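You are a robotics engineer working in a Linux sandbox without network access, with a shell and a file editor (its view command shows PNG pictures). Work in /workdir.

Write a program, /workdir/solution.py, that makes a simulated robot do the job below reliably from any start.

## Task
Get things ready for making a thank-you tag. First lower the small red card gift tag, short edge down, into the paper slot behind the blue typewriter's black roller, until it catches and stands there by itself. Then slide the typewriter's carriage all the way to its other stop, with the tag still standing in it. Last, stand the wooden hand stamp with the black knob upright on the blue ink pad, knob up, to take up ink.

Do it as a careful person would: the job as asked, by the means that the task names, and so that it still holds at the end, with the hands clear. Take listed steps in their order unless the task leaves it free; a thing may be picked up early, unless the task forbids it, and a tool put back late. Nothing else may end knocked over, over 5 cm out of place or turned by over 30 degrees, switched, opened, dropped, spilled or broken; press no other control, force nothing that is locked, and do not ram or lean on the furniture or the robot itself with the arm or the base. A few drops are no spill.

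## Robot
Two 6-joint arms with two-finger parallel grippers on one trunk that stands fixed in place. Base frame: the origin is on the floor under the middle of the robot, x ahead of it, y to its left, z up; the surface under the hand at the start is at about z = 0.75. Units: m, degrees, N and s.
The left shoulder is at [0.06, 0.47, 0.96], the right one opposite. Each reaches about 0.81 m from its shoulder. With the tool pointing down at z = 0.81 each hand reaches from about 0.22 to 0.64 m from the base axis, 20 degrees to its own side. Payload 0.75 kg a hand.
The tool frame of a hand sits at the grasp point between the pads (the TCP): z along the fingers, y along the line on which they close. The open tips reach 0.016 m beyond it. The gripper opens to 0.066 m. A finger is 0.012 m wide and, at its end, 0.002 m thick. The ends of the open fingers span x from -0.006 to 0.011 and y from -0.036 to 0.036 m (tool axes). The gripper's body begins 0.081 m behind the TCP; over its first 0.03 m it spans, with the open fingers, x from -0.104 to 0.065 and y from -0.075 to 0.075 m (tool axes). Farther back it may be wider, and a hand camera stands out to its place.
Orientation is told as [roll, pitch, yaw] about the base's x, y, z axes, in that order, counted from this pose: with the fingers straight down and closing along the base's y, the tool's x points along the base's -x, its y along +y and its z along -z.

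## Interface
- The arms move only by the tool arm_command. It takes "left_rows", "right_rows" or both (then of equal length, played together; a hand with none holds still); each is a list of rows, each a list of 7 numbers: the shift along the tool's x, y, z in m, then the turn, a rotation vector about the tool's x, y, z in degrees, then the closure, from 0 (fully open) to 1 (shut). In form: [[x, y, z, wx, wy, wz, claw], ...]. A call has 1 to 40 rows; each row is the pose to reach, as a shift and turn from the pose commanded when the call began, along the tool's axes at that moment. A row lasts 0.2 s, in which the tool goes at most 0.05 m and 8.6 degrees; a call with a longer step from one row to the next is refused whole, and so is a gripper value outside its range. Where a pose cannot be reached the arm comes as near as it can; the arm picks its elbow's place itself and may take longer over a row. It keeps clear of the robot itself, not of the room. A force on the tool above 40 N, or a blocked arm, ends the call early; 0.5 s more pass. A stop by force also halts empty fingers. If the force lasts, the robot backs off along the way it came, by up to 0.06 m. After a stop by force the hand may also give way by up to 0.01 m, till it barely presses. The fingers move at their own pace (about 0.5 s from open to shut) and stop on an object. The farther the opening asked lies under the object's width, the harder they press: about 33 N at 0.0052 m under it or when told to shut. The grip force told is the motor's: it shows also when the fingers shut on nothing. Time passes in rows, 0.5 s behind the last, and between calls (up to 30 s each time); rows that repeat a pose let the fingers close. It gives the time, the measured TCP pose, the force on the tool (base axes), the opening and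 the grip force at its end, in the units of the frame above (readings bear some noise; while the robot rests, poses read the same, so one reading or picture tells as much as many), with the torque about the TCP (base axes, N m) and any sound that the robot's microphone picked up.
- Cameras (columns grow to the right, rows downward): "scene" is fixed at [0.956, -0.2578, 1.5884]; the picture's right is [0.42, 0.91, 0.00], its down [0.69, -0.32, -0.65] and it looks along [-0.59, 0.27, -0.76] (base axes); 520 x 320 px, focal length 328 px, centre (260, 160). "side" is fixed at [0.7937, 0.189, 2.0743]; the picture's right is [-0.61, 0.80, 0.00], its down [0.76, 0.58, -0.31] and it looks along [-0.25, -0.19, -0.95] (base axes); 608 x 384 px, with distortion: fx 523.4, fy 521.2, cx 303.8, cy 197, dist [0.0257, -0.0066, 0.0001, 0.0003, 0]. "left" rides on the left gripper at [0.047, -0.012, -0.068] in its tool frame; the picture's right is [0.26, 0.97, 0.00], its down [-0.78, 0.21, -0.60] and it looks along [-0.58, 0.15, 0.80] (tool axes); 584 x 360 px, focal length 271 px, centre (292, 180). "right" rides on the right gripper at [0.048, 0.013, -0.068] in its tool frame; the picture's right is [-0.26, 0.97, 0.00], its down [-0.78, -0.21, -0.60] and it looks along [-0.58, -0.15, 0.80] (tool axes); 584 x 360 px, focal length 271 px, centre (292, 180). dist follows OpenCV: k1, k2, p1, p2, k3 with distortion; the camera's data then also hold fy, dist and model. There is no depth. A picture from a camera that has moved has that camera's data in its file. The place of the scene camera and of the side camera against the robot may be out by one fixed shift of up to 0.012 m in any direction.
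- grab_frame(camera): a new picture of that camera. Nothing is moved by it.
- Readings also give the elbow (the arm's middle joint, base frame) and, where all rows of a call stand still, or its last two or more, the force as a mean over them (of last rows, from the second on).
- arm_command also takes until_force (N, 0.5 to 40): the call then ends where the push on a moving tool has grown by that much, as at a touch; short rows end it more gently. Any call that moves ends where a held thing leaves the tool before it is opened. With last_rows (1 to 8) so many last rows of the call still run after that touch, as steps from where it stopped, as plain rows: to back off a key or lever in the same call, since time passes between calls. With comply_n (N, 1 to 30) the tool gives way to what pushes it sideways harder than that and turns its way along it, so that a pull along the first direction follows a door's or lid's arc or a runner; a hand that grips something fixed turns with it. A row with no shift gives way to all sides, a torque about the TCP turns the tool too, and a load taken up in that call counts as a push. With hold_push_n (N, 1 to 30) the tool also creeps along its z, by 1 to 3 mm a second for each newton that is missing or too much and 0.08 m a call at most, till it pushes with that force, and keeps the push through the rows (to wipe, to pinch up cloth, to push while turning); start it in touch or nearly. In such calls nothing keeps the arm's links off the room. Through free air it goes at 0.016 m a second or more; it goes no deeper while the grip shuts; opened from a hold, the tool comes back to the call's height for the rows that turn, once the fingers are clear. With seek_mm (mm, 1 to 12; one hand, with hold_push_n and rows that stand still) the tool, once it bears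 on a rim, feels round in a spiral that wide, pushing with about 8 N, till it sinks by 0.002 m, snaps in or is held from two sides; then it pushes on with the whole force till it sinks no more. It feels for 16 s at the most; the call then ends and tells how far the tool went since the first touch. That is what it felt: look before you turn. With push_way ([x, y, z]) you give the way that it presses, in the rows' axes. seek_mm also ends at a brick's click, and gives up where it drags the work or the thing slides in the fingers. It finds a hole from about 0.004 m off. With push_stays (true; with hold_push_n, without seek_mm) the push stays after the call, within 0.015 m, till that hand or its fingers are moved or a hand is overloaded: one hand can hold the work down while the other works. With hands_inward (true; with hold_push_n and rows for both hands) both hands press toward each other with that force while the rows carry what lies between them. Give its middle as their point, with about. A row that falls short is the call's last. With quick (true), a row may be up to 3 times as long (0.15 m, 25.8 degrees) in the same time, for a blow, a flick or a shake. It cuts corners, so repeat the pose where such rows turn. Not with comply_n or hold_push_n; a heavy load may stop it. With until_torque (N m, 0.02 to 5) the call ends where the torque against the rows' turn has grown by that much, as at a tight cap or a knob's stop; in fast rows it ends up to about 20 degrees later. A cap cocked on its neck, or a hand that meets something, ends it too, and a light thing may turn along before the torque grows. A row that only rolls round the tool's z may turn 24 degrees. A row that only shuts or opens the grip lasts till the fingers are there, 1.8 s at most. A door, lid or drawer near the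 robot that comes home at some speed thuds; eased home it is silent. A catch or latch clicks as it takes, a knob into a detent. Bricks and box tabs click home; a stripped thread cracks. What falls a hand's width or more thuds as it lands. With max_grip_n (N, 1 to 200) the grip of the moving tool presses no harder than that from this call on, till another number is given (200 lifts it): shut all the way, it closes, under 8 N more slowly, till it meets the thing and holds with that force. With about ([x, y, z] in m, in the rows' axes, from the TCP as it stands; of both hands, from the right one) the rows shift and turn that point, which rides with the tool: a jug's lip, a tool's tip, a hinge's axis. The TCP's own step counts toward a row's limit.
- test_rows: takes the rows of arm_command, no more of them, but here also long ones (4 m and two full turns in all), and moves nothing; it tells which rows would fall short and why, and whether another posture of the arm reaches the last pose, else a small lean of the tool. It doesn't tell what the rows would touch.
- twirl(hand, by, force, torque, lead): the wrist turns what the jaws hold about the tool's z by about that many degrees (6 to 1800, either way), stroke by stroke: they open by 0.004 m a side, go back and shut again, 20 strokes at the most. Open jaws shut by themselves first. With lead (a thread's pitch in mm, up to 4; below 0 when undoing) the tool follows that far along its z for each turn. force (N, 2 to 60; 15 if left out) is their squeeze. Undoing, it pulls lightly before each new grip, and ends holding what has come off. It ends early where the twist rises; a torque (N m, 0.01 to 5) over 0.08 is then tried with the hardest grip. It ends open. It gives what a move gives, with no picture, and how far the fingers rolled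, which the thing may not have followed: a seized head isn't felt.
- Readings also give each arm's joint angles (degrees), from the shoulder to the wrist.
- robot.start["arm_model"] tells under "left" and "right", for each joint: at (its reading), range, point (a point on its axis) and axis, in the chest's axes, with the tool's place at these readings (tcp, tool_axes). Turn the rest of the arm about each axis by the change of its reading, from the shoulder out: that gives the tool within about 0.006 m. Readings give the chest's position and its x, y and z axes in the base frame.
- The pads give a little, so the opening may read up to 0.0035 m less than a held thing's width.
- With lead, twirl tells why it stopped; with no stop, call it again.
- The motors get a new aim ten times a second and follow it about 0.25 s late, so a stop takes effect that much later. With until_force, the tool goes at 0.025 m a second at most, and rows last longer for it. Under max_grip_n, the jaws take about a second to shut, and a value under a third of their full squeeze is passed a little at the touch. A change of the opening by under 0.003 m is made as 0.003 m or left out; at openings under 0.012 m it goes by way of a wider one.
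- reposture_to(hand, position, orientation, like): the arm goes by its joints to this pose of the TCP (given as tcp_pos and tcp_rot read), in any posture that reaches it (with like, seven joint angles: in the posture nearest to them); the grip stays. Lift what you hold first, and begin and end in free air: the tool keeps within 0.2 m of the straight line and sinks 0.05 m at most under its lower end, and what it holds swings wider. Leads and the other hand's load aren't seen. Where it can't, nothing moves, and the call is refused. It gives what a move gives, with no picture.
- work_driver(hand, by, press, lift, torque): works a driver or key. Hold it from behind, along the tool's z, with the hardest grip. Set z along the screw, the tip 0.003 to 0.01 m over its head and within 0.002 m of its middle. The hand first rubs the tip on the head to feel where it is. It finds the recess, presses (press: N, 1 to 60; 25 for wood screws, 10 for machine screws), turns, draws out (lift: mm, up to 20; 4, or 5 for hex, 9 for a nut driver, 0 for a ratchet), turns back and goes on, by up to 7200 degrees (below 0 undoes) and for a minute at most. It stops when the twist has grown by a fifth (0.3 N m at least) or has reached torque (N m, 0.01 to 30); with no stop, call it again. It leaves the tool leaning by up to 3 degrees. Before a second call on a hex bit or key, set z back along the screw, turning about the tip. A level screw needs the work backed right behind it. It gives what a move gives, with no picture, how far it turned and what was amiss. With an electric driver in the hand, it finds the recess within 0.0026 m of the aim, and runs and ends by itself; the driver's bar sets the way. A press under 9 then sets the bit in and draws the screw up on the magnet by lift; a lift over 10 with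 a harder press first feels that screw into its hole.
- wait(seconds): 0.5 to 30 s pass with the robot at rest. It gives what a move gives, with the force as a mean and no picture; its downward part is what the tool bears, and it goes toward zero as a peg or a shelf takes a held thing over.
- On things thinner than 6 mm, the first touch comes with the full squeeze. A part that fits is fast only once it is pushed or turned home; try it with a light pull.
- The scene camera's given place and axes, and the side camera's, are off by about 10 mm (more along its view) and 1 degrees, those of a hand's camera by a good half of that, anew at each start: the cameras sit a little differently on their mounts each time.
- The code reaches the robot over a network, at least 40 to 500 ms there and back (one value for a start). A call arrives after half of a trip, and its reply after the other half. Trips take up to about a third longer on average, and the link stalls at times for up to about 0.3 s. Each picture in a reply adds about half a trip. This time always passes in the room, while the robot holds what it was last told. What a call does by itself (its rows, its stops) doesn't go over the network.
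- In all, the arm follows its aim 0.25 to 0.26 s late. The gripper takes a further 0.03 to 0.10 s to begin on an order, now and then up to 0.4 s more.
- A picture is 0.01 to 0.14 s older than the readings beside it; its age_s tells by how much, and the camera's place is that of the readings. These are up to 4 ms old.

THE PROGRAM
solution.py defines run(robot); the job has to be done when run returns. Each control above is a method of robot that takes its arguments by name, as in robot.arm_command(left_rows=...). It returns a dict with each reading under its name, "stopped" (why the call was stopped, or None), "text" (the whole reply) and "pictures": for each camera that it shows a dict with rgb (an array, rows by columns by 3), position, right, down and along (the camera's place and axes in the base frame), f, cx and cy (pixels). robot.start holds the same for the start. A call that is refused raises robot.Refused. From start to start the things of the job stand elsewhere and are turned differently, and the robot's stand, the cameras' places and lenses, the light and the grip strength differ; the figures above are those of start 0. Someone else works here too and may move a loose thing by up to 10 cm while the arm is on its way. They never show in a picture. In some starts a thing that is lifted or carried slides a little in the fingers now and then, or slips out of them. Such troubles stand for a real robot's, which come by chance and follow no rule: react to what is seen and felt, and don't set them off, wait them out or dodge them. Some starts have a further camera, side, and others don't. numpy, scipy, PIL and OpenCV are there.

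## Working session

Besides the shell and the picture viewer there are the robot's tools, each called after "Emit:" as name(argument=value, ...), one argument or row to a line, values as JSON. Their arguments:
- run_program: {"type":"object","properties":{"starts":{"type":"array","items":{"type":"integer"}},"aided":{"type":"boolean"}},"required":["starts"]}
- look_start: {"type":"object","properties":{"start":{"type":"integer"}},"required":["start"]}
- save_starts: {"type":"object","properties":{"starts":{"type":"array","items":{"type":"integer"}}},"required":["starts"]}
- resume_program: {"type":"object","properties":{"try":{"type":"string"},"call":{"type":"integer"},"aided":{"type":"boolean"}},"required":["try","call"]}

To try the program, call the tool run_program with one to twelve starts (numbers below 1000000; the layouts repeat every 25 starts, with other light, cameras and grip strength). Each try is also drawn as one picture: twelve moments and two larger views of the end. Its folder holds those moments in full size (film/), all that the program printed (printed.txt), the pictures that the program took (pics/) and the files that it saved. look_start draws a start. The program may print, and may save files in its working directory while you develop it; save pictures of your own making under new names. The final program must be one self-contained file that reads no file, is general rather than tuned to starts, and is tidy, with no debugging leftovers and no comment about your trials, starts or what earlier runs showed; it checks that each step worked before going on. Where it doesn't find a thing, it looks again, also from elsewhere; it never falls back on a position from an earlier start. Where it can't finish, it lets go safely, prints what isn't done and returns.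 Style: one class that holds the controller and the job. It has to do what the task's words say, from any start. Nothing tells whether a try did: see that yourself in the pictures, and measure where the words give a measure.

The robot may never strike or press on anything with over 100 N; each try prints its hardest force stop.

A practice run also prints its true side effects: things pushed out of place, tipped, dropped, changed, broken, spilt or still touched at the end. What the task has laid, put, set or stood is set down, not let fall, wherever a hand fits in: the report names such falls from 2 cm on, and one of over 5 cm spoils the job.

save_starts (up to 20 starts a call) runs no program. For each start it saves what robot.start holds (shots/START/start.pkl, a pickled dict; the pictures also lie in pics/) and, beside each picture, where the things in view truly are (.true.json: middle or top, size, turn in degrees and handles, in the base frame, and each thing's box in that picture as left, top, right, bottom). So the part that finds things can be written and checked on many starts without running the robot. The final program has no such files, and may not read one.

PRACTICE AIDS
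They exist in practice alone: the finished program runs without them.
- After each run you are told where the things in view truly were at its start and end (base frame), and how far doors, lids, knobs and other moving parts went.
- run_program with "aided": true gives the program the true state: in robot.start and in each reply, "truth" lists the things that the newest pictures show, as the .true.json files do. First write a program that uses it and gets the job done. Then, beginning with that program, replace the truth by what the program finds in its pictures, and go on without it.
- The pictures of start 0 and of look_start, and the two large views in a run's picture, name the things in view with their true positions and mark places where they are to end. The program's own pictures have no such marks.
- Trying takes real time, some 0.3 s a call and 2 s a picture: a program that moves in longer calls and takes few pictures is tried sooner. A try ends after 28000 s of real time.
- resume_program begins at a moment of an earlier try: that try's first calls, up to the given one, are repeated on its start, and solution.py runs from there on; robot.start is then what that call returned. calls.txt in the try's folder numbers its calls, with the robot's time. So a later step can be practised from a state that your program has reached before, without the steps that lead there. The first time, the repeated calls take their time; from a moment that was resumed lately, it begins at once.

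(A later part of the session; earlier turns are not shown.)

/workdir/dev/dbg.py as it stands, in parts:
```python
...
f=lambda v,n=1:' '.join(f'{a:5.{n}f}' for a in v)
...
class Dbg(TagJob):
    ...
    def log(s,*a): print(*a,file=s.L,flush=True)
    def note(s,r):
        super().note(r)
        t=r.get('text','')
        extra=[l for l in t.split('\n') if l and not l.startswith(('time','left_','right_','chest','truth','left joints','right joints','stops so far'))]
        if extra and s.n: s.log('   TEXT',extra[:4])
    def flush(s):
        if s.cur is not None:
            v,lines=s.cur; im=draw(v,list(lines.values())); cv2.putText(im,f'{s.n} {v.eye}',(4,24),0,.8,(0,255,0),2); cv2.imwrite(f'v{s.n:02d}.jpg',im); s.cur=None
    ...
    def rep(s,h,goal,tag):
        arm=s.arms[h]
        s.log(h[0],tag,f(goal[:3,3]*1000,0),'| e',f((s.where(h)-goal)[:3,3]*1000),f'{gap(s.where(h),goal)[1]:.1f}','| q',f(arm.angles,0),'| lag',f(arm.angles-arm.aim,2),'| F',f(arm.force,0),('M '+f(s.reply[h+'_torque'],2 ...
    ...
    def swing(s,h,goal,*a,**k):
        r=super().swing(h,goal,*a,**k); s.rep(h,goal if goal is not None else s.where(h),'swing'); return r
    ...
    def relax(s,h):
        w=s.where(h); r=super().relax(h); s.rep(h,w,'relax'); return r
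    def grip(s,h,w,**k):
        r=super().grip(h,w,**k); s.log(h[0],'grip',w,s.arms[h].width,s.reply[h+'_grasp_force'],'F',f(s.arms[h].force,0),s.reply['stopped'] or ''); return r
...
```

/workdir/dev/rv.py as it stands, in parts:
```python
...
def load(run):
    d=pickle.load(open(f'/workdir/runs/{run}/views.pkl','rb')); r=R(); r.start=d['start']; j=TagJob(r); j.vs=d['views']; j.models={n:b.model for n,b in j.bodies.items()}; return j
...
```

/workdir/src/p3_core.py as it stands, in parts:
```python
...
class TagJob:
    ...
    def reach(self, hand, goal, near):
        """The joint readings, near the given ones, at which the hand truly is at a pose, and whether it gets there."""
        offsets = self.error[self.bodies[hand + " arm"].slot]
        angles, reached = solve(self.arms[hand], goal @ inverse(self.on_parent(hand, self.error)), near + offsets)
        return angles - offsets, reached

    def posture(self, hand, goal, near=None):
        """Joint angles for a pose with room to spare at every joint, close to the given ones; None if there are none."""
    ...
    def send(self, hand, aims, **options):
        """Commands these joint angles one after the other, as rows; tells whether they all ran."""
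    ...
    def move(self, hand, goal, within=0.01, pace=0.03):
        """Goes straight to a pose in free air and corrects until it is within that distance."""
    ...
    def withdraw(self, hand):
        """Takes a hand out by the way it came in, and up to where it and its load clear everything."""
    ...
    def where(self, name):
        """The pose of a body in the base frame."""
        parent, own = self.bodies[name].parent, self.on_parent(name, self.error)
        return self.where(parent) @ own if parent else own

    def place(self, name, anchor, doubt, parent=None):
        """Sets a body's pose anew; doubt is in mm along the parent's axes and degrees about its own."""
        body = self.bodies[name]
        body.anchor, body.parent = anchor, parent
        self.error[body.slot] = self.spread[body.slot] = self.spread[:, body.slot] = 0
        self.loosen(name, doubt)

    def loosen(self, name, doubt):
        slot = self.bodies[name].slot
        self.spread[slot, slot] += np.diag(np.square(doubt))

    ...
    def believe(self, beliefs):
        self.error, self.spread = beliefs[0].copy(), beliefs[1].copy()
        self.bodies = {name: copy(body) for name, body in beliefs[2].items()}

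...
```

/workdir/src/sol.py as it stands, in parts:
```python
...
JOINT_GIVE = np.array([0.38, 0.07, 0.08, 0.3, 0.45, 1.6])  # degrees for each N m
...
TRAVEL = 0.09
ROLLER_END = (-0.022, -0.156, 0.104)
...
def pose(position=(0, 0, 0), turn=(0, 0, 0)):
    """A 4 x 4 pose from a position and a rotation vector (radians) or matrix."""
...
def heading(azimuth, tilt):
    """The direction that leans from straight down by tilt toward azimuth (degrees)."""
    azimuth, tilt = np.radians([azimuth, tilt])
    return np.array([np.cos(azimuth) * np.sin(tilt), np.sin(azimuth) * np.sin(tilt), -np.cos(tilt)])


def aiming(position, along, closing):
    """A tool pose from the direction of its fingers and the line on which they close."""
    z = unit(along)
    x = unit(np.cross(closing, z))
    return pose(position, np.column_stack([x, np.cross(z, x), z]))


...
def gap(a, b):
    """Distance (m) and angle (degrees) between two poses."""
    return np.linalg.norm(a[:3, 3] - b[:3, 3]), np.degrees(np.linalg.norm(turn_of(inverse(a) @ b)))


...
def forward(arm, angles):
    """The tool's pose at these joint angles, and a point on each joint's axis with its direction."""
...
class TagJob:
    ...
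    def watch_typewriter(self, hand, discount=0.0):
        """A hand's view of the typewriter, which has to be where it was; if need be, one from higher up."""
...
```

```bash
cd /workdir; awk '/STEP slide_carriage/{p=1} /STEP ink_stamp/{p=0} p' runs/030_start50/log.txt | cut -c1-235
```

```text
STEP slide_carriage
r swing   513  -247  1006 | e   0.3   0.1 -19.0 2.2 | q    12    20    87    44    64    82 | lag  0.08  2.18 -0.10 -0.43  0.31 -0.46 | F    18     3     0  t 140 
r grip 0.045 0.0454 0.1 F    16     3    -0 
PIC 31 right push_carriage
   fit  typewriter 0.98 536.8 -52.1 751.4 rot  -0.1   0.0  -0.5 | q  -0.2   0.3  -0.5  -0.2   1.1   0.7 | h   1.2   0.0   1.0   0.2   0.5  -0.0
   fit  carriage   0.81 travel 0.2 | q  -0.2   0.3  -0.5  -0.2   1.1   0.7 | h   0.4   0.2   0.9   0.2   0.6   0.1
r glide   513  -222   896 | e  -0.1  -0.3   2.2 0.2 | q    15    26    95    52    50    70 | lag -0.14 -0.12  0.00 -0.68  0.33  0.41 | F     4    -0     6  t 148 
PIC 32 right push_carriage
   fit  typewriter 0.94 537.2 -51.7 751.4 rot  -0.1   0.0  -0.5 | q  -0.2   0.5  -0.7  -0.3   1.2   0.7 | h   0.3  -0.2   2.0   0.2   0.6  -0.0
   fit  carriage   0.79 travel 0.3 | q  -0.2   0.4  -0.6  -0.2   1.2   0.7 | h  -0.3  -0.2   1.8   0.1   0.8   0.1
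r glide   514  -207   856 | e  -1.0   0.0  -0.9 0.2 | q    17    31    96    56    46    66 | lag -0.08 -0.04  0.24 -0.57  0.15  0.34 | F    -0    -1     5  t 154 
r grip 0 0.0254 20.2 F     0    -2     5 
   TEXT ['stopped in row 8 (right hand): the force on the tool passed its limit at 40 N (the readings are from after the stop); the commanded pose is now the measured one']
r haul   514  -177   853 | e   0.1 -26.5  -0.6 1.0 | q    17    32    95    54    46    67 | lag  0.00  0.00  0.00  0.00  0.00  0.00 | F    -0     2    -1 M -0.18 -0.40 -0.31 t 158 stopped in row 8 (right hand): the force on the tool p
r haul   514  -171   853 | e  -0.1  -4.9  -0.5 1.4 | q    21    33    93    54    43    70 | lag -3.04 -0.02  0.73 -2.28 -0.70  1.01 | F   -12   -22     1 M -0.48 -0.40 -0.54 t 162 
   TEXT ['stopped in row 12 (right hand): the force on the tool passed its limit at 40 N (the readings are from after the stop); the commanded pose is now the measured one']
r haul   514  -144   853 | e  -0.1  -4.6  -0.7 1.3 | q    24    35    89    53    43    74 | lag  0.00  0.00  0.00  0.00  0.00  0.00 | F    -1    -1     0 M -0.14 -0.41 -0.33 t 166 stopped in row 12 (right hand): the force on the tool 
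   TEXT ['stopped in row 8 (right hand): the force on the tool passed its limit at 40 N (the readings are from after the stop); the commanded pose is now the measured one']
r haul   514  -117   853 | e  -0.3 -30.8  -0.7 1.8 | q    24    35    89    52    43    75 | lag  0.00  0.00  0.00  0.00  0.00  0.00 | F     6     3     1 M -0.19 -0.34 -0.32 t 168 stopped in row 8 (right hand): the force on the tool p
   TEXT ['stopped in row 9 (right hand): the force on the tool passed its limit at 40 N (the readings are from after the stop); the commanded pose is now the measured one']
r haul   514  -116   853 | e  -0.2 -31.6  -0.3 2.4 | q    24    35    88    50    43    77 | lag  0.00  0.00  0.00  0.00  0.00  0.00 | F     0     1     1 M -0.20 -0.37 -0.28 t 170 stopped in row 9 (right hand): the force on the tool p
   TEXT ['stopped in row 11 (right hand): the force on the tool passed its limit at 40 N (the readings are from after the stop); the commanded pose is now the measured one']
r haul   514  -115   853 | e -12.6 -17.5  -8.6 4.1 | q    26    36    88    50    43    77 | lag  0.00  0.00  0.00  0.00  0.00  0.00 | F     0     2     1 M -0.19 -0.19 -0.14 t 173 stopped in row 11 (right hand): the force on the tool 
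   TEXT ['stopped in row 8 (right hand): the force on the tool passed its limit at 40 N (the readings are from after the stop); the commanded pose is now the measured one']
r haul   514  -113   853 | e -12.5 -18.5  -8.7 4.7 | q    26    36    88    49    43    78 | lag  0.00  0.00  0.00  0.00  0.00  0.00 | F     6     2     3 M -0.16 -0.15  0.04 t 175 stopped in row 8 (right hand): the force on the tool p
   TEXT ['stopped in row 9 (right hand): the force on the tool passed its limit at 40 N (the readings are from after the stop); the commanded pose is now the measured one']
r haul   514  -113   853 | e -12.7 -17.3  -8.6 4.7 | q    27    36    88    49    43    78 | lag  0.00  0.00  0.00  0.00  0.00  0.00 | F     3     1     0 M -0.23 -0.14 -0.07 t 178 stopped in row 9 (right hand): the force on the tool p
   TEXT ['stopped in row 9 (right hand): the force on the tool passed its limit at 40 N (the readings are from after the stop); the commanded pose is now the measured one']
r haul   514  -113   853 | e -12.5 -16.1  -8.6 4.9 | q    27    36    87    48    43    78 | lag  0.00  0.00  0.00  0.00  0.00  0.00 | F     5     2     2 M -0.20 -0.17 -0.05 t 180 stopped in row 9 (right hand): the force on the tool p
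   TEXT ['stopped in row 10 (right hand): the force on the tool passed its limit at 40 N (the readings are from after the stop); the commanded pose is now the measured one']
r haul   514  -113   853 | e -12.6 -11.8  -8.7 4.8 | q    27    37    87    49    43    78 | lag  0.00  0.00  0.00  0.00  0.00  0.00 | F     1     1     1 M -0.20 -0.16 -0.06 t 182 stopped in row 10 (right hand): the force on the tool 
   TEXT ['stopped in row 10 (right hand): the force on the tool passed its limit at 40 N (the readings are from after the stop); the commanded pose is now the measured one']
r haul   514  -113   853 | e -12.9 -10.8  -8.5 4.8 | q    27    37    87    48    43    79 | lag  0.00  0.00  0.00  0.00  0.00  0.00 | F     6     1     2 M -0.15 -0.09 -0.03 t 185 stopped in row 10 (right hand): the force on the tool 
   TEXT ['stopped in row 8 (right hand): the force on the tool passed its limit at 40 N (the readings are from after the stop); the commanded pose is now the measured one']
r haul   514  -113   853 | e -12.9 -10.6  -8.5 5.0 | q    27    37    87    48    43    79 | lag  0.00  0.00  0.00  0.00  0.00  0.00 | F     4     2     2 M -0.20 -0.15 -0.05 t 187 stopped in row 8 (right hand): the force on the tool p
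   TEXT ['stopped in row 10 (right hand): the force on the tool passed its limit at 40 N (the readings are from after the stop); the commanded pose is now the measured one']
r haul   514  -113   853 | e -12.8  -7.6  -8.2 5.0 | q    28    37    86    48    43    79 | lag  0.00  0.00  0.00  0.00  0.00  0.00 | F     6     3     2 M -0.25  0.00  0.04 t 190 stopped in row 10 (right hand): the force on the tool 
r haul   514  -113   853 | e -13.5   7.5  -8.2 4.3 | q    29    38    85    50    42    78 | lag -3.37  0.88  0.58 -3.68  0.05  0.20 | F     3   -21    -4 M -0.77  0.28  0.66 t 194 
   TEXT ['stopped in row 5 (right hand): the force on the tool passed its limit at 40 N (the readings are from after the stop); the commanded pose is now the measured one']
r haul   514  -111   853 | e -13.4   6.7  -8.3 4.1 | q    29    38    85    50    42    78 | lag  0.00  0.00  0.00  0.00  0.00  0.00 | F     0     1     0 M -0.21 -0.14 -0.07 t 196 stopped in row 5 (right hand): the force on the tool p
r relax   501  -105   845 | e  -0.1  -0.0   0.2 0.1 | q    29    38    85    50    42    78 | lag  0.05  1.36  0.53 -0.38  0.00  0.19 | F    -3     0   -10  t 197 
r grip 0.04 0.0402 0.1 F     3     1    -6 
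r glide   505  -126   899 | e   2.6   0.9  13.2 1.6 | q    27    30    85    47    47    82 | lag  0.06  1.67 -0.19  0.33 -0.16 -0.56 | F    13     8    -6  t 200 
r glide   505  -126   899 | e   1.3  -0.4   9.8 0.9 | q    27    30    85    47    47    82 | lag -0.03 -1.02 -0.15  0.10 -0.02 -0.19 | F    -1    -1     4  t 201 
r glide   505  -126   899 | e   0.8   0.7   5.1 0.8 | q    27    31    86    47    47    81 | lag -0.20 -1.05 -0.07  0.12  0.21 -0.15 | F     3     0     6  t 202 
r glide   506  -125  1000 | e  -0.8   0.4   8.0 1.1 | q    27    24    77    40    57    94 | lag -0.13  1.20  1.19  0.39 -0.51 -0.54 | F     0     0    -8  t 204 
PIC 33 right push_carriage
   fit  typewriter 0.00 537.1 -51.7 751.4 rot  -0.1   0.0  -0.5 | q  -0.2   0.4  -0.6  -0.2   1.2   0.7 | h  -0.3  -0.2   1.8   0.1   0.8   0.1
r glide   505  -125  1038 | e  -0.8  -0.6   3.6 0.5 | q    27    22    73    38    61    98 | lag -0.13  1.01  1.39  0.29 -0.59 -0.62 | F    -1     0    -9  t 209 
PIC 34 right push_carriage
   fit  typewriter 0.00 537.1 -51.7 751.4 rot  -0.1   0.0  -0.5 | q  -0.2   0.4  -0.6  -0.2   1.2   0.7 | h  -0.3  -0.2   1.8   0.1   0.8   0.1
TROUBLE Trouble('the typewriter does not show where it was') ['slide_carriage', 'push_carriage', 'watch_typewriter']
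REGROUP Trouble('the typewriter does not show where it was')
l swing   380   420  1000 | e   1.1  -1.3 -10.0 1.9 | q     8    -4   108     3    78     7 | lag  0.22  1.84 -0.10 -0.04  0.09 -0.16 | F    16    -2     3  t 216 
r swing   380  -420  1000 | e   2.2   1.9 -10.3 1.6 | q     9    -4   108     1    76     8 | lag  0.05  1.92 -0.11  0.35 -0.23  0.29 | F    15     3     0  t 218 
PIC 35 scene regroup look_round
   fit  typewriter 0.00 537.1 -51.7 751.4 rot  -0.1   0.0  -0.5 | q -13.4 -13.1   7.4  -0.1   0.1   1.4 | h 
   find typewriter 0.92 518.8 -34.6 750.0 rot  -0.0  -0.1   1.1 | q -12.8 -13.3   6.6  -0.1   0.1   1.5 | h 
   fit  carriage   0.85 travel 87.5 | q -13.5 -13.4   7.6  -0.1   0.2   1.4 | h 
   refi pad        1.00 670.2 215.8 749.0 rot   0.1   0.1  18.1 | q -13.4 -13.1   8.0  -0.1   0.1   1.4 | h 
   refi stamp      0.86 276.2 171.5 747.6 rot  -0.1   0.0 156.1 | q -13.8 -13.1   8.5  -0.2   0.2   1.4 | h 
PIC 36 side regroup look_round
   fit  typewriter 1.00 520.8 -35.7 751.1 rot  -0.1  -0.0   1.0 | q  -0.8 -10.5  26.9  -0.7   0.8   0.2 | h 
   fit  carriage   0.96 travel 86.8 | q  -3.1 -10.6  27.1  -0.8   0.9   0.2 | h 
   refi pad        1.00 670.1 215.3 748.6 rot   0.1   0.1  17.9 | q  -3.9 -11.3  27.2  -0.7   1.0   0.2 | h 
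   refi stamp      0.91 275.7 173.3 747.3 rot  -0.2   0.0 156.1 | q  -4.1  -9.1  27.5  -0.8   1.0   0.2 | h 
r swing   501  -145  1005 | e  -2.9  -3.7  -8.5 1.1 | q    24    22    81    41    58    93 | lag -0.16  0.02  1.23 -0.28 -0.07 -0.47 | F   -16    -7    -2  t 231 
r grip 0.045 0.0452 0.1 F     2     1     1 
PIC 37 right push_carriage
   fit  typewriter 0.98 520.9 -35.8 751.2 rot  -0.1  -0.0   1.0 | q  -0.2   0.5  -0.7  -0.2   1.2   0.7 | h  -0.2   0.1   2.0   0.3   0.7  -0.0
   fit  carriage   0.95 travel 87.2 | q  -0.2   0.5  -0.7  -0.2   1.1   0.7 | h  -0.0   0.3   1.4   0.3   0.7  -0.0
r glide   500  -120   895 | e  -1.5  -1.7 -11.3 1.4 | q    27    32    87    49    45    82 | lag -0.19  0.26 -0.21 -0.82  0.49  0.38 | F     3     0     6  t 237 
r glide   500  -120   895 | e  -2.4   0.2 -12.6 1.2 | q    27    32    88    50    44    81 | lag -0.02  2.39  0.17 -0.30 -0.02  0.13 | F    13     6    -4  t 238 
r glide   500  -120   895 | e  -0.5   0.8  -6.3 0.7 | q    27    32    87    50    45    82 | lag  0.19  2.76  0.91  0.09 -0.32 -0.25 | F    -1     0    -9  t 239 
r glide   500  -120   895 | e   0.2   0.2  -2.6 0.2 | q    27    31    87    50    45    81 | lag  0.15  2.79 -0.09 -0.34  0.16 -0.01 | F    19    10    -5  t 240 
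PIC 38 right push_carriage
   fit  typewriter 0.84 521.2 -36.1 751.2 rot  -0.1   0.0   1.0 | q  -0.2   0.5  -0.7  -0.2   1.2   0.7 | h   0.4   0.3   1.3   0.3   0.7   0.0
   fit  carriage   0.95 travel 87.6 | q  -0.2   0.4  -0.6  -0.2   1.2   0.7 | h   0.5   0.3   1.0   0.2   0.8   0.0
r glide   500  -105   855 | e   1.8  -0.7   1.8 0.4 | q    29    36    87    54    41    78 | lag -0.41 -0.18  0.75 -0.29  0.46  0.29 | F   -14   -10     7  t 244 
r glide   500  -105   855 | e   3.1   0.7   1.7 0.8 | q    29    36    87    54    41    77 | lag -0.48 -0.01 -0.42  0.44  0.23  0.01 | F    11     2    12  t 245 
r glide   500  -105   855 | e  -0.4   0.7   2.2 0.2 | q    29    36    87    54    41    78 | lag -0.32  2.37 -0.16  0.29 -0.45 -0.15 | F    16     8    -5  t 246 
r grip 0 0.0256 19.0 F    10     6    -2 
r haul   499  -100   857 | e   0.4  -2.7  -0.4 0.9 | q    29    36    87    52    41    78 | lag -2.56  0.14  0.34 -1.48 -0.21  0.60 | F    -3   -19    10 M -0.30 -0.21 -0.17 t 252 
r haul   499   -98   857 | e   0.6  -3.2  -0.3 0.9 | q    29    36    86    52    41    78 | lag -2.62  0.12  0.37 -1.49 -0.16  0.56 | F     0   -19    11 M -0.23 -0.09 -0.02 t 253 
r haul   499   -97   857 | e   0.6  -3.6  -0.3 0.9 | q    29    36    86    52    41    78 | lag -2.66  0.09  0.42 -1.46 -0.15  0.49 | F    -1   -19    11 M -0.27 -0.09  0.06 t 255 
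r relax   500  -101   857 | e   0.0  -0.4   0.0 0.0 | q    29    36    86    52    41    78 | lag -0.14  1.12  0.40 -0.01 -0.07 -0.13 | F     4     0     2  t 257 
r grip 0.04 0.0394 0.0 F     4     2     2 
r glide   500  -121   907 | e  -1.9  -1.1  -3.7 0.7 | q    27    30    87    48    46    83 | lag  0.10  2.73 -0.07  0.00 -0.03 -0.40 | F    16     9    -6  t 260 
r glide   498  -123  1000 | e  -0.4  -0.9  -0.5 0.2 | q    27    24    79    40    57    96 | lag  0.08  2.42  1.29  0.05 -0.46 -0.35 | F     0     1    -8  t 261 
PIC 39 right push_carriage
   fit  typewriter 0.97 521.0 -35.9 751.4 rot  -0.1   0.1   0.9 | q  -0.2   0.4  -0.6  -0.2   1.2   0.7 | h   0.3   0.2   1.1   0.2   0.7   0.0
   fit  carriage   0.91 travel 89.4 | q  -0.2   0.4  -0.6  -0.2   1.2   0.7 | h   0.3   0.2   1.0   0.2   0.7   0.0
r swing   412   -78  1011 | e  -0.4  -1.7  -7.1 1.1 | q    48    33    53     1    89    -3 | lag -0.24  0.26  0.89  0.38 -0.25  0.26 | F   -18   -19    -8  t 265 
PIC 40 right inspect
   fit  typewriter 0.87 520.5 -36.6 751.3 rot  -0.1   0.0   0.9 | q  -0.2   0.4  -0.6  -0.2   1.2   0.7 | h  -0.8  -0.9   0.9   0.1   0.7  -0.1
   fit  carriage   0.79 travel 89.5 | q  -0.2   0.4  -0.6  -0.2   1.2   0.7 | h  -0.3  -0.9   0.9   0.1   0.6  -0.0
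   refi carriage   0.78 travel 89.5 | q  -0.2   0.4  -0.6  -0.2   1.2   0.7 | h  -0.1  -0.7   0.9   0.2   0.5  -0.0
   refi tag        0.98  err  -1.7  -4.4  -1.0  -0.7  -7.7   1.3 | foot   3.2  -8.1  82.7 tilt   7.3   1.3  -0.4 | q  -0.2   0.4  -0.6  -0.2   1.2   0.7 | h  -0.3  -0.9   0.9   0.1   0.6  -0.0
r swing   380  -420  1000 | e   1.5   1.9  -9.6 1.9 | q    10    -4   108     0    76     8 | lag  0.35  1.89 -0.22 -0.10  0.11 -0.19 | F    15     3     3  t 276 
STEP slide_carriage
r swing   412   -78  1011 | e   0.2  -3.0  -6.9 1.3 | q    48    32    53     0    89    -3 | lag -0.21  0.40  0.57 -0.06  0.21  0.22 | F   -17   -20    -9  t 342 
PIC 53 right inspect
   fit  typewriter 0.86 520.7 -36.4 751.2 rot  -0.1   0.0   0.7 | q  -0.3   0.4  -0.6  -0.2   1.2   0.7 | h  -1.3  -0.1   1.2  -0.0   0.8  -0.1
   fit  carriage   0.83 travel 89.4 | q  -0.3   0.4  -0.6  -0.2   1.2   0.7 | h  -0.7  -0.1   1.2   0.0   0.6  -0.1
   refi carriage   0.83 travel 89.5 | q  -0.3   0.4  -0.6  -0.2   1.2   0.7 | h  -0.6   0.0   1.2   0.0   0.6  -0.1
   refi tag        0.99  err  -2.1  -5.1  -1.4  -1.1  -7.8   0.8 | foot   2.9  -9.1  82.3 tilt   7.5   1.0  -0.7 | q  -0.3   0.4  -0.6  -0.2   1.2   0.7 | h  -0.5   0.1   1.2   0.1   0.6  -0.0
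r swing   380  -420  1000 | e   0.7   1.8  -9.3 1.8 | q     9    -4   108     0    76     8 | lag  0.33  1.73 -0.10 -0.05  0.15  0.06 | F    15     3     2  t 352 
```

```bash
cd /workdir; cat > dev/hauls.py <<'E'
import sys,glob,re
rows=[]
for run in sorted(sum([glob.glob('/workdir/runs/'+p+'*') for p in sys.argv[1:]],[])):
    try: L=open(run+'/log.txt').read().split('\n')
    except: continue
    s=int(run.split('start')[1]); out=[]
    for l in L:
        if l.startswith('r haul'):
            p=l.split('|'); e=p[1].split()[1:4]; F=p[4].split()[1:4]; lag=p[3].split()[1]
            out.append(('STOP' if 'stopped' in l else f'{F[0]},{F[1]},{F[2]}')+f'({float(e[1]):.0f})')
    if out: rows.append((s%25,s,run.split('/')[-1][:3],' '.join(out[:7])))
for r in sorted(rows): print(*r)
E
python dev/hauls.py 02[4-9] 03
```

```text
0 50 030 STOP(-26) -12,-22,1(-5) STOP(-5) STOP(-31) STOP(-32) STOP(-18) STOP(-18)
1 26 027 4,-14,3(-1) 0,-17,5(-2) 4,-12,4(0) 4,-12,3(-1) 7,-10,4(-0) STOP(-2)
1 51 030 2,-8,-0(1) 12,-5,0(2) 8,-8,1(1) 3,-11,3(-1)
2 27 027 0,-12,3(-0) 3,-11,4(-0) 7,-11,4(-1) 5,-10,3(-1) 1,-14,6(-2) -4,-20,7(-4)
2 52 030 1,-15,4(-1) -0,-14,4(-2) 1,-13,4(-1) 2,-13,5(-1) -0,-15,4(-2) STOP(-4)
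3 28 027 0,-11,2(1) -1,-12,3(1) 6,-9,2(2) -2,-16,4(-0)
3 53 030 -2,-14,5(-2) 0,-14,6(-1) 3,-14,6(-1) 2,-14,6(-2) STOP(-3)
4 29 027 -4,-14,4(-0) 2,-10,3(1) 3,-11,5(1) 3,-12,4(-0) 4,-13,6(-2)
4 54 030 4,-9,3(1) 1,-10,3(1) 4,-9,4(1) 1,-11,4(-1)
5 30 027 -3,-12,4(1) -0,-11,6(1) 7,-9,5(1) 5,-13,8(-1)
5 55 030 5,-8,5(1) 8,-7,4(2) 8,-6,5(1) 4,-13,8(-1)
6 31 027 -5,-14,6(-2) -0,-14,8(-2) -2,-16,7(-3) STOP(-4) -3,-20,4(-3) STOP(-4) STOP(-4)
7 32 027 -9,-20,6(-3) -6,-20,6(-3) -0,-18,6(-2) 3,-15,6(-1) STOP(-3)
8 33 027 -5,-11,2(1) -1,-10,4(2) 2,-8,4(1) 4,-11,6(0) -1,-16,7(-2)
9 34 027 -5,-18,7(-5) -1,-18,4(-4) 5,-17,4(-2) 4,-18,5(-3) 4,-21,6(-4)
10 35 027 2,-13,2(-1) -3,-15,5(0) 4,-12,4(1) 0,-13,3(-0) 1,-17,5(-2)
11 36 027 STOP(-28) -10,-22,2(-4) 1,-19,1(-2) 3,-17,2(-1) STOP(-3) STOP(-4)
11 36 030 -6,-20,7(-6) -1,-20,7(-3) 4,-17,7(-3) 4,-18,7(-3) -3,-22,8(-4)
12 37 027 -12,-17,5(-0) -3,-15,5(1) -7,-19,6(-1) -5,-20,7(-2) STOP(-4) STOP(-4)
14 39 030 -4,-14,6(-1) 1,-13,7(-0) 3,-14,7(-1) 1,-14,7(-1) 1,-18,8(-3)
15 40 030 -5,-13,1(0) -4,-13,1(-0) -4,-13,2(1) -2,-12,3(-0) -4,-16,3(-2)
17 42 024 -11,-24,6(-2) -13,-26,7(-1) -13,-27,6(-1) -18,-30,7(-2) STOP(-4) -14,-31,2(-4)
18 18 024 STOP(-27) -22,-32,-3(0) STOP(-24) STOP(-10) STOP(-16) STOP(-13) STOP(-11)
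18 43 026 -1,-12,4(0) 1,-12,5(-1) -2,-15,7(-1) STOP(-1) 8,-16,4(-3) 4,-14,4(-4)
19 19 024 -13,-23,7(-0) -14,-25,5(1) -13,-26,6(2) -15,-28,6(0) -21,-32,7(-2)
20 45 026 5,-9,4(1) 8,-8,4(1) 5,-9,5(-0) 7,-10,6(-1) 2,-14,9(-3) 2,-16,7(-4)
21 46 026 -2,-13,2(2) -3,-14,3(2) -2,-15,4(1) -5,-17,4(-0) STOP(-1) STOP(-3) STOP(-4)
22 47 026 1,-10,3(3) 0,-10,4(3) 8,-10,7(2) 4,-14,8(-0) -2,-17,9(-2)
23 23 024 -7,-17,4(6) -6,-18,2(5) -12,-21,1(4) -15,-24,3(2) -15,-26,4(0)
24 49 030 -6,-7,-1(5) -2,-7,0(5) 4,-6,1(4) -3,-12,3(2)
```

```bash
cd /workdir; ls runs | tr '\n' ' '; grep -h "haul" runs/018_start1/log.txt | cut -c1-200 | head -20; for r in runs/*_start0; do echo $r; grep -h "haul" $r/log.txt 2>/dev/null| cut -c1-200 | head -8; done | tail -32
```

```text
003_start8 004_start8 005_start8 006_start0 006_start24 006_start8 007_start0 007_start4 007_start8 008_start8 009_start8 010_start8 011_start8 012_start1 013_start1 014_start0 014_start16 014_start24 014_start5 015_start0 015_start24 015_start3 015_start6 016_start3 016_start6 016_start9 017_start0 017_start20 017_start3 018_start0 018_start1 018_start20 018_start3 019_start10 019_start11 019_start12 019_start13 019_start2 019_start7 023_start1 023_start14 023_start15 023_start17 023_start20 023_start7 024_start18 024_start19 024_start21 024_start22 024_start23 024_start32 024_start42 024_start45 025_start18 026_start43 026_start45 026_start46 026_start47 027_start26 027_start27 027_start28 027_start29 027_start30 027_start31 027_start32 027_start33 027_start34 027_start35 027_start36 027_start37 028_start38 028_start39 028_start40 028_start41 028_start44 028_start48 029_start39 029_start40 030_start36 030_start39 030_start40 030_start49 030_start50 030_start51 030_start52 030_start53 030_start54 030_start55 r haul   467  -123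   858 | e  -7.6 -16.0  -9.4 1.7 | q    29    32    92    42    48    87 | lag  0.00  0.00  0.00  0.00  0.00  0.00 | F     1     1    -1 M  0.08 -0.22 -0.24 t 170 stopped in row 4 (r
r haul   448   -85   857 | e   0.1  -4.4  -0.2 1.0 | q    34    34    87    39    48    93 | lag -2.90 -1.35  1.19 -1.67  0.04 -0.32 | F   -13   -29     4 M -0.03  0.08 -0.12 t 230 
r haul   446   -58   857 | e  -0.2  -0.3  -0.3 1.1 | q    38    37    82    37    48    98 | lag -4.03 -1.02  0.82 -2.29  0.11  0.25 | F    -6   -33     3 M  0.00  0.52  0.20 t 232 
r haul   445   -32   857 | e  -0.0  -0.8  -0.2 1.4 | q    40    39    77    34    48   102 | lag  0.00  0.00  0.00  0.00  0.00  0.00 | F     3     1     4 M  0.05 -0.35 -0.16 t 234 stopped in row 5 (r
r haul   445   -30   857 | e   0.1  -2.8  -0.2 1.3 | q    40    39    77    35    48   102 | lag  0.00  0.00  0.00  0.00  0.00  0.00 | F     2     2     2 M  0.02 -0.26 -0.13 t 237 stopped in row 7 (r
r haul   445   -29   857 | e   0.1  -4.0  -0.2 1.5 | q    40    39    77    34    48   103 | lag  0.00  0.00  0.00  0.00  0.00  0.00 | F     2     1     2 M  0.10 -0.36 -0.23 t 239 stopped in row 7 (r
runs/006_start0
runs/007_start0
runs/014_start0
runs/015_start0
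r haul   498  -147   855 | e  -0.8   1.7   0.3 0.5 | q    22    36    83    40    53    90 | lag -2.67  0.13  1.03 -1.28 -0.07  0.58 | F   -12   -20     5 t 134 
r haul   498  -117   856 | e  -1.5   3.1   0.2 0.2 | q    25    38    79    39    53    94 | lag -2.62  0.24  0.99 -0.91  0.12  0.31 | F   -13   -22     3 t 136 
r haul   499   -88   856 | e  -2.2   1.4   0.2 0.3 | q    28    40    75    38    52    98 | lag -2.72 -0.10  1.66 -0.81 -0.85  0.01 | F   -12   -21     4 t 138 
r haul   499   -86   856 | e  -2.1   0.2   0.3 0.5 | q    28    41    74    37    53    98 | lag -2.79  0.01  1.26 -1.38 -0.22  0.43 | F   -20   -28     4 t 139 
r haul   499   -84   856 | e  -2.0  -1.8   0.3 0.8 | q    28    41    74    37    54    99 | lag -2.98  0.04  1.13 -1.59  0.30  0.44 | F   -13   -28     7 t 140 
r haul   499   -82   856 | e  -2.0  -4.1   0.4 1.2 | q    28    41    73    36    54    99 | lag  0.00  0.00  0.00  0.00  0.00  0.00 | F     5     1     2 t 141 stopped in row 4 (right hand): the forc
runs/017_start0
r haul   514  -176   854 | e  -0.4   1.9   0.3 0.5 | q    22    36    83    40    53    90 | lag -2.67  0.20  0.76 -1.44 -0.10  0.86 | F   -11   -20     2 M  0.07  0.44  0.06 t 135 
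r haul   515  -146   854 | e  -0.6   0.9   0.1 0.7 | q    25    38    80    39    52    93 | lag -2.72 -0.02  1.28 -1.32 -0.50  0.36 | F   -10   -21     5 M -0.41  0.39  0.28 t 136 
r haul   515  -116   854 | e  -0.1   0.5  -0.0 0.3 | q    28    41    74    38    53    97 | lag -2.95  0.25  0.94 -0.92 -0.17 -0.01 | F   -18   -25     3 M  0.14 -0.41 -0.59 t 138 
r haul   515  -114   854 | e  -0.0  -1.4  -0.0 0.5 | q    28    41    74    38    53    98 | lag -3.09  0.23  0.85 -1.31  0.24  0.15 | F   -20   -29     5 M  0.17 -0.45 -0.57 t 139 
r haul   515  -112   854 | e   0.1  -3.3  -0.0 0.6 | q    28    41    74    38    53    98 | lag -3.25  0.09  1.09 -1.37  0.28  0.01 | F   -19   -30     6 M  0.19 -0.30 -0.48 t 140 
runs/018_start0
r haul   514  -176   855 | e  -0.1   2.4   0.0 0.7 | q    22    36    84    40    52    89 | lag -2.58  0.31  0.70 -1.31 -0.30  0.21 | F   -14   -20     3 M -0.25 -0.55 -0.40 t 129 
r haul   514  -146   855 | e  -0.4   1.5   0.0 0.7 | q    25    38    80    39    52    93 | lag -2.66  0.32  0.68 -1.47  0.04  0.35 | F   -12   -21     2 M  0.15  0.21 -0.07 t 131 
r haul   515  -116   855 | e  -0.5  -0.7  -0.0 0.7 | q    28    40    75    38    52    97 | lag -2.89  0.15  1.05 -1.38 -0.50  0.02 | F   -10   -23     2 M  0.08  0.27  0.02 t 132 
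r haul   515  -113   855 | e  -0.3  -1.7  -0.3 0.8 | q    28    40    75    37    52    98 | lag -2.94  0.15  1.01 -1.65 -0.35  0.24 | F   -17   -26     3 M  0.24 -0.36 -0.42 t 133 
r haul   515  -111   855 | e  -0.3  -3.6  -0.3 0.9 | q    28    40    75    37    52    98 | lag -3.12  0.04  1.17 -1.72 -0.18  0.10 | F   -18   -28     4 M  0.24 -0.30 -0.35 t 134 
r haul   515  -111   855 | e  -0.2  -3.9  -0.3 1.1 | q    28    41    74    37    53    98 | lag -3.11  0.10  0.97 -2.02  0.06  0.35 | F   -20   -31     5 M  0.20 -0.33 -0.39 t 135 
```

```bash
cd /workdir; ls dev; cat dev/wrap_res.py 2>/dev/null; grep -n "reposture" runs/030_start50/calls.txt | sed -n 12,22p; grep -n "reposture" runs/025_start18/calls.txt | sed -n 12,22p; grep -n -A3 "STEP slide" runs/025_start18/log.txt | head -5 | cut -c1-150; grep haul runs/025_start18/log.txt | cut -c1-180
```

```text
__pycache__
base.py
bench.pkl
cal.py
col.pkl
dbg.py
fing.pkl
fitfing.py
fric.py
hauls.py
kin.py
ld.py
lines.pkl
mdl.py
mkbench.py
mklines.py
mont.py
plot.py
rv.py
shots.py
showl.py
slot.py
smfit.py
stats.py
sub.py
t1.py
t2.py
t3.py
t4.py
t_36.py
t_bias.py
t_cal.py
t_col.py
t_f2.py
t_f3.py
t_find.py
t_fing.py
t_k2.py
t_k3.py
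t_knob.py
t_lock.py
t_maps.py
t_plan.py
t_push.py
t_sh.py
t_wood.py
t_wood2.py
tab.py
tab2.py
tw.pkl
twfit.py
twm.py
vis.py
wrap_dbg.py
wrap_keep.py
zoom.py
35:35 67.4 s reposture_to
60:60 109.0 s reposture_to
61:61 111.5 s reposture_to
63:63 115.5 s reposture_to
65:65 118.5 s reposture_to
67:67 140.4 s reposture_to
98:98 215.5 s reposture_to
99:99 217.6 s reposture_to
102:102 231.3 s reposture_to
122:122 264.9 s reposture_to
124:124 276.2 s reposture_to
36:36 79.2 s reposture_to
60:60 127.5 s reposture_to
61:61 130.1 s reposture_to
63:63 134.4 s reposture_to
65:65 136.8 s reposture_to
67:67 148.0 s reposture_to
89:89 194.6 s reposture_to
91:91 199.2 s reposture_to
92:92 201.4 s reposture_to
95:95 211.0 s reposture_togrep: runs/025_start18/log.txt: No such file or directory
grep: runs/025_start18/log.txt: No such file or directory
```

```bash
cd /workdir; cat dev/t_push.py | head -30; cat > dev/res.py <<'E'
import sys,pickle; sys.path.insert(0,'/workdir/dev')
from dbg import *
def resumed(robot,run,pic,cls=Dbg):
    d=pickle.load(open(f'/workdir/runs/{run}/views.pkl','rb')); now=robot.start
    class P:
        start=d['start']; Refused=robot.Refused
        def __getattr__(s,k): return getattr(robot,k)
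    j=cls(P()); models={n:b.model for n,b in j.bodies.items()}
    j.believe(d['views'][pic-1]['beliefs'])
    for k,m in models.items():
        if m is not None: j.bodies[k].model=m
    j.note(now)
    for h,a in j.arms.items():
        a.aim=a.seen_at=a.angles; a.claw=1.0 if a.width<0.028 else float(np.clip(1-a.width/0.066,0,1))
    return j
def finish(j):
    j.flush(); j.L.close(); pickle.dump(dict(views=j.views,start=dict(j.robot.start)),open('views.pkl','wb'))
E
cat > dev/x_roll.py <<'E'
from res import *
class X(Dbg):
    def haul2(self, hand, goal, force):
        arm = self.arms[hand]
        angles = self.reach(hand, goal, arm.angles)[0]
        tool, points, axes = forward(arm, angles)
        way = np.clip((angles - arm.angles) / 1.0, -1, 1); way[[1,2]] = 0
        play = arm.play.mean(axis=0) + way * (arm.play[0] - arm.play[1]) / 2
        aim = angles - play + JOINT_GIVE * (np.cross(axes, tool[:3, 3] - points) @ force)
        rows = int(gap(forward(arm, arm.aim)[0], forward(arm, aim)[0])[0] / 0.005) + 2
        r = self.send(hand, [*np.linspace(arm.aim, aim, rows + 1)[1:], aim, aim]); self.rep(hand,goal,'haul'); return r
    def push_carriage(self):
        frame = None
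        def knob(back, up, travel):
            fingers = heading(81, 43)
            grasp = aiming((0,0,0), fingers, np.cross(fingers, (0, 1, 0)))
            return self.where("typewriter") @ pose(np.add(ROLLER_END, (0, travel - back, up)), (0, roll * (0.5 - travel / TRAVEL), 0)) @ grasp
        arm = self.arms["right"]
        roll = 0
        points = forward(arm, self.posture("right", knob(0, 0, TRAVEL / 2)))[1]
        out, lever = points[4] - points[1], points[4] - knob(0, 0, TRAVEL / 2)[:3, 3]
        roll = TRAVEL * out[1] / (out @ np.cross((0, 1, 0), lever))
        self.log('ROLL', np.degrees(roll), [f(self.posture("right", knob(0,0,t))) for t in (0,.045,.09)])
        first = self.travel()
        self.swing("right", knob(0.04, 0.15, first))
        self.grip("right", 0.045)
        self.watch_typewriter("right")
        self.move("right", knob(0.015, 0.04, self.travel()), 0.004)
        self.watch_typewriter("right", 0.2)
        first = self.travel()
        arm.way_in = knob(0.02, 0.05, first)
        self.move("right", knob(0, 0, first), 0.003, 0.015)
        self.grip("right", 0, max_grip_n=20)
        start, along = self.where("right"), self.where("typewriter")[:3, 1]
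        travel = first; force = 12
        for k in range(12):
            aim = min(travel + 0.02, TRAVEL + 0.004)
            moved = self.haul2("right", knob(0,0,aim), force * along)
            last, travel = travel, first + (self.where("right") - start)[:3, 3] @ along
            self.log('   force',force,'aim',round(aim*1000,1),'travel',round(travel*1000,1))
            if travel > TRAVEL-0.003 and travel-last<0.001: break
            force = np.clip(force + (400 * (aim - travel) if aim < TRAVEL else 2), 8, 32)
        self.relax("right")
        self.grip("right", 0.036, max_grip_n=200)
        self.place("carriage", pose((0, min(travel, TRAVEL), 0)), (0.5, 4, 0.7, 0, 0, 0), "typewriter")
        self.loosen("typewriter", (2, 2, 0, 0, 0, 0.5))
        arm.way_in = pose((0, -0.02, 0.05)) @ self.where("right")
        self.withdraw("right")
        self.watch_typewriter("right")
def go(robot,run,pic):
    j=resumed(robot,run,pic,X)
    try: j.push_carriage()
    except Exception as e: traceback.print_exc()
    finally: finish(j)
    print(''.join(l[:200].rstrip()+'\n' for l in open('log.txt') if not l.startswith(('PIC','   fit','   TEXT'))))
E
cat > solution.py <<'E'
import sys; sys.path.insert(0,'/workdir/dev')
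import x_roll
def run(robot): x_roll.go(robot,'030_start50',31)
E
```

```text
from shots import *
j=job(18); D=[]
for p in glob.glob('/workdir/runs/0[12]*/log.txt'):
    if p.split('/')[3]<'017': continue
    for l in open(p):
        if l[2:].startswith(('haul','glide','swing','relax')) and 'stopped' not in l:
            arm=j.arms['left' if l[0]=='l' else 'right']
            s=l.split('|'); q=np.array(s[2].split()[1:],float); lag=np.array(s[3].split()[1:],float); F=np.array(s[4].split()[1:4],float)
            _,P,A=forward(arm,q); t=np.cross(A[0],P[4]-P[0])@F
            D.append((lag[0]-t/2.7,lag[0],t,p.split('/')[3],l[:7]))
d=np.array([x[0] for x in D]); h=np.array([x[4]=='r haul ' for x in D]); print(len(d),np.percentile(abs(d[~h]),[50,90,99]).round(2),np.percentile(d[h],[2,10,50,90,98]).round(2))
for x in D:
    if abs(x[0])>.9: print(f(x[:3]),x[3:])
```

Emit:
resume_program(
  try="030_start50",
  call=66,
)

```text
start 50: the program ran to its end; ended at 190 s after 26 calls; force stops 5, the hardest at 40 N; side effects: typewriter carriage was not taken as far as it goes; picture: runs/031_start50/film.png
truly, at the start (base frame, m): gift tag middle [0.58, -0.33, 0.819], turned -90.0 degrees; typewriter paper slot top [0.536, -0.05, 0.833], turned -90.0 degrees; typewriter carriage middle [0.519, -0.048, 0.846], slid to 0.0 (shut 0.0, open 0.09); thanks stamp middle [0.274, 0.17, 0.784], turned 156.0 degrees; blue ink pad middle [0.665, 0.217, 0.757], turned 18.0 degrees; digit 8 key middle [0.378, -0.095, 0.819], slid to -0.0 (shut 0.0, open 0.009); digit 9 key middle [0.378, -0.117, 0.819], slid to -0.0 (shut 0.0, open 0.009); digit 7 key middle [0.378, -0.072, 0.819], slid to -0.0 (shut 0.0, open 0.009); letter i key middle [0.357, -0.106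, 0.81], slid to -0.0 (shut 0.0, open 0.009); digit 0 key middle [0.378, -0.14, 0.819], slid to -0.0 (shut 0.0, open 0.009); letter u key middle [0.357, -0.084, 0.81], slid to -0.0 (shut 0.0, open 0.009); letter o key middle [0.357, -0.129, 0.81], slid to -0.0 (shut 0.0, open 0.009); digit 6 key middle [0.378, -0.05, 0.819], slid to -0.0 (shut 0.0, open 0.009); letter y key middle [0.357, -0.061, 0.81], slid to -0.0 (shut 0.0, open 0.009); letter p key middle [0.357, -0.151, 0.81], slid to -0.0 (shut 0.0, open 0.009); letter j key middle [0.336, -0.095, 0.801], slid to -0.0 (shut 0.0, open 0.009)
truly, at the end (base frame, m): gift tag middle [0.533, -0.009, 0.883], turned -81.0 degrees; typewriter paper slot top [0.527, 0.009, 0.833], turned -81.0 degrees; typewriter carriage middle [0.509, 0.009, 0.846], slid to 0.0114 (shut 0.0, open 0.09); thanks stamp middle [0.274, 0.17, 0.784], turned 156.0 degrees; blue ink pad middle [0.665, 0.217, 0.757], turned 18.0 degrees; digit 1 key middle [0.354, 0.084, 0.819], slid to -0.0 (shut 0.0, open 0.009); letter q key middle [0.335, 0.069, 0.81], slid to -0.0 (shut 0.0, open 0.009); digit 2 key middle [0.358, 0.061, 0.819], slid to -0.0 (shut 0.0, open 0.009); letter a key middle [0.317, 0.055, 0.801], slid to -0.0 (shut 0.0, open 0.009); letter w key middle [0.339, 0.047, 0.81], slid to -0.0 (shut 0.0, open 0.009); letter z key middle [0.298, 0.04, 0.792], slid to -0.0 (shut 0.0, open 0.009); digit 3 key middle [0.362, 0.039, 0.819], slid to -0.0 (shut 0.0, open 0.009); letter s key middle [0.32, 0.032, 0.801], slid to -0.0 (shut 0.0, open 0.009); letter e key middle [0.343, 0.025, 0.81], slid to -0.0 (shut 0.0, open 0.009); letter x key middle [0.301, 0.018, 0.792], slid to -0.0 (shut 0.0, open 0.009); digit 4 key middle [0.365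, 0.017, 0.819], slid to -0.0 (shut 0.0, open 0.009)
truly, parts that move: typewriter carriage slides from 0 (shut) to 90 (open) mm: 0 at the start, 0 to 11.5 on the way, 11.4 at the end; digit 8 key slides from 0 (shut) to 9 (open) mm: -0 at the start, -0 to -0 on the way, -0 at the end; digit 9 key slides from 0 (shut) to 9 (open) mm: -0 at the start, -0 to -0 on the way, -0 at the end; digit 7 key slides from 0 (shut) to 9 (open) mm: -0 at the start, -0 to -0 on the way, -0 at the end; letter i key slides from 0 (shut) to 9 (open) mm: -0 at the start, -0 to -0 on the way, -0 at the end; digit 0 key slides from 0 (shut) to 9 (open) mm: -0 at the start, -0 to -0 on the way, -0 at the end; letter u key slides from 0 (shut) to 9 (open) mm: -0 at the start, -0 to -0 on the way, -0 at the end; letter o key slides from 0 (shut) to 9 (open) mm: -0 at the start, -0 to -0 on the way, -0 at the end
lag -5.92  1.47 -0.27 -1.71 -1.29  1.13 | F     7   -26   -26 M -0.10  0.32  0.55 t 148
   force 23.758041613873253 aim 70.9 travel 56.0
r haul   515  -132   856 | e  18.9 -21.1  -8.6 2.8 | q    24    36    90    56    36    70 | lag  0.00  0.00  0.00  0.00  0.00  0.00 | F     6     0    -9 M -0.08  0.27  0.37 t 150 stopped in row 7 (r
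   force 29.731981353230026 aim 76.0 travel 53.3
r haul   514  -134   856 | e  17.1 -18.0  -8.6 2.4 | q    24    36    90    56    37    70 | lag  0.00  0.00  0.00  0.00  0.00  0.00 | F    -0     1    -1 M -0.15  0.11  0.27 t 154 stopped in row 18 (
   force 32.0 aim 73.3 travel 53.7
r haul   514  -134   856 | e  16.6 -18.2  -8.6 2.3 | q    24    36    90    55    37    70 | lag  0.00  0.00  0.00  0.00  0.00  0.00 | F     1     0    -1 M -0.10  0.19  0.36 t 159 stopped in row 21 (
   force 32.0 aim 73.7 travel 53.8
r haul   514  -134   856 | e  16.6 -18.2  -8.6 2.3 | q    24    36    90    55    37    70 | lag  0.00  0.00  0.00  0.00  0.00  0.00 | F     0     1    -0 M -0.16  0.03  0.20 t 164 stopped in row 21 (
   force 32.0 aim 73.8 travel 54.0
r haul   514  -134   856 | e  16.5 -18.2  -8.6 2.3 | q    24    36    90    55    37    69 | lag  0.00  0.00  0.00  0.00  0.00  0.00 | F     0     0    -1 M -0.12  0.17  0.30 t 168 stopped in row 19 (
   force 32.0 aim 74.0 travel 54.1
r haul   514  -134   856 | e  16.1 -18.2  -8.5 2.3 | q    24    36    90    55    37    70 | lag  0.00  0.00  0.00  0.00  0.00  0.00 | F     1     1    -3 M -0.14  0.11  0.27 t 173 stopped in row 21 (
   force 32.0 aim 74.1 travel 54.3
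r haul   514  -133   856 | e  15.9 -18.1  -8.5 2.3 | q    24    36    90    55    37    70 | lag  0.00  0.00  0.00  0.00  0.00  0.00 | F     1     0    -2 M -0.12  0.09  0.27 t 178 stopped in row 21 (
   force 32.0 aim 74.3 travel 54.5
r relax   530  -152   847 | e   0.1  -0.0   0.1 0.2 | q    24    36    90    55    37    70 | lag  0.08  1.01  0.48 -0.52 -0.11  0.36 | F    -5    -3    -7  t 179
r grip 0.036 0.0362 0.0 F     4     1    -5
r glide   534  -172   900 | e   1.0   0.7   6.7 0.7 | q    21    29    90    50    41    76 | lag  0.20  1.51 -0.15  0.19 -0.22  0.51 | F    12     5    -7  t 183
r glide   535  -171  1000 | e   1.5  -1.4   6.6 0.7 | q    21    22    81    40    52    90 | lag -0.04  1.35  0.65  0.14  0.04  0.01 | F    -1     1   -10  t 184
r glide   537  -173  1037 | e   0.9  -0.1   2.6 0.3 | q    21    21    76    38    56    94 | lag -0.03  1.44  0.47 -0.10 -0.03  0.31 | F    -0     1    -8  t 189
```

```bash
cd /workdir; grep -v "TEXT\|PIC\|  fit" runs/031_start50/log.txt | cut -c1-190 | head -22; ls runs/031_start50/film
```

```text
ROLL 13.905961749383254 [' 15.8  34.2  90.7  52.3  52.6  73.3', ' 21.8  34.1  91.3  55.6  43.4  70.6', ' 27.7  35.0  90.4  58.7  34.5  67.9']
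r swing   513  -247  1006 | e  -1.0   0.1  -3.4 0.9 | q    11    21    82    43    71    88 | lag  0.20  0.25 -0.01 -0.61  0.13 -0.23 | F     5     0     6  t 121 
r grip 0.045 0.0454 0.0 F     2     0     2 
r glide   513  -222   896 | e  -1.8  -0.5  -0.7 0.3 | q    14    29    91    49    57    77 | lag -0.19 -0.08  0.16 -0.35  0.26 -0.17 | F     3     0     6  t 127 
r glide   514  -207   856 | e  -0.5   0.1  -0.5 0.4 | q    16    34    91    52    52    74 | lag -0.13 -0.06  1.18 -0.33  0.10  0.30 | F   -15    -5     4  t 132 
r grip 0 0.0258 20.3 F   -19    -6     4 
r haul   514  -187   856 | e -11.1   5.6 -11.0 3.0 | q    20    35    91    52    50    73 | lag  0.00  0.00  0.00  0.00  0.00  0.00 | F     4    17   -11 M -0.44 -0.29 -0.13 t 137 stopped i
   force 12 aim 20.3 travel 24.1
r haul   514  -164   856 | e  -0.0 -11.6 -10.4 2.1 | q    21    35    91    53    45    71 | lag -1.44  0.00  0.00  0.00  0.00  0.00 | F     5    -7   -15 M -0.29  0.32  0.81 t 140 
   force 10.500978433117035 aim 44.1 travel 30.7
r haul   514  -157   856 | e   8.2  -7.0  -5.5 1.7 | q    22    35    91    55    41    71 | lag -3.65  1.84  0.35 -0.90 -1.22  0.26 | F     5   -14   -28 M -0.62 -0.32  0.32 t 144 
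   force 15.847051969864285 aim 50.7 travel 42.0
r haul   514  -146   856 | e  13.9  -9.4  -1.2 2.4 | q    23    35    90    56    39    71 | lag -4.62  1.66 -0.09 -1.14 -1.56  0.59 | F    13   -17   -27 M -0.28  0.25  0.72 t 146 
   force 19.33756615592428 aim 62.0 travel 50.9
r haul   514  -137   856 | e  16.7 -13.3   1.7 2.6 | q    24    35    90    56    37    71 | lag -5.92  1.47 -0.27 -1.71 -1.29  1.13 | F     7   -26   -26 M -0.10  0.32  0.55 t 148 
   force 23.758041613873253 aim 70.9 travel 56.0
r haul   515  -132   856 | e  18.9 -21.1  -8.6 2.8 | q    24    36    90    56    36    70 | lag  0.00  0.00  0.00  0.00  0.00  0.00 | F     6     0    -9 M -0.08  0.27  0.37 t 150 stopped i
   force 29.731981353230026 aim 76.0 travel 53.3
r haul   514  -134   856 | e  17.1 -18.0  -8.6 2.4 | q    24    36    90    56    37    70 | lag  0.00  0.00  0.00  0.00  0.00  0.00 | F    -0     1    -1 M -0.15  0.11  0.27 t 154 stopped i
   force 32.0 aim 73.3 travel 53.7
r haul   514  -134   856 | e  16.6 -18.2  -8.6 2.3 | q    24    36    90    55    37    70 | lag  0.00  0.00  0.00  0.00  0.00  0.00 | F     1     0    -1 M -0.10  0.19  0.36 t 159 stopped i
   force 32.0 aim 73.7 travel 53.8
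00_0s.png
01_15s.png
02_38s.png
03_52s.png
04_67s.png
05_81s.png
06_98s.png
07_112s.png
08_127s.png
09_144s.png
10_173s.png
11_190s.png
```

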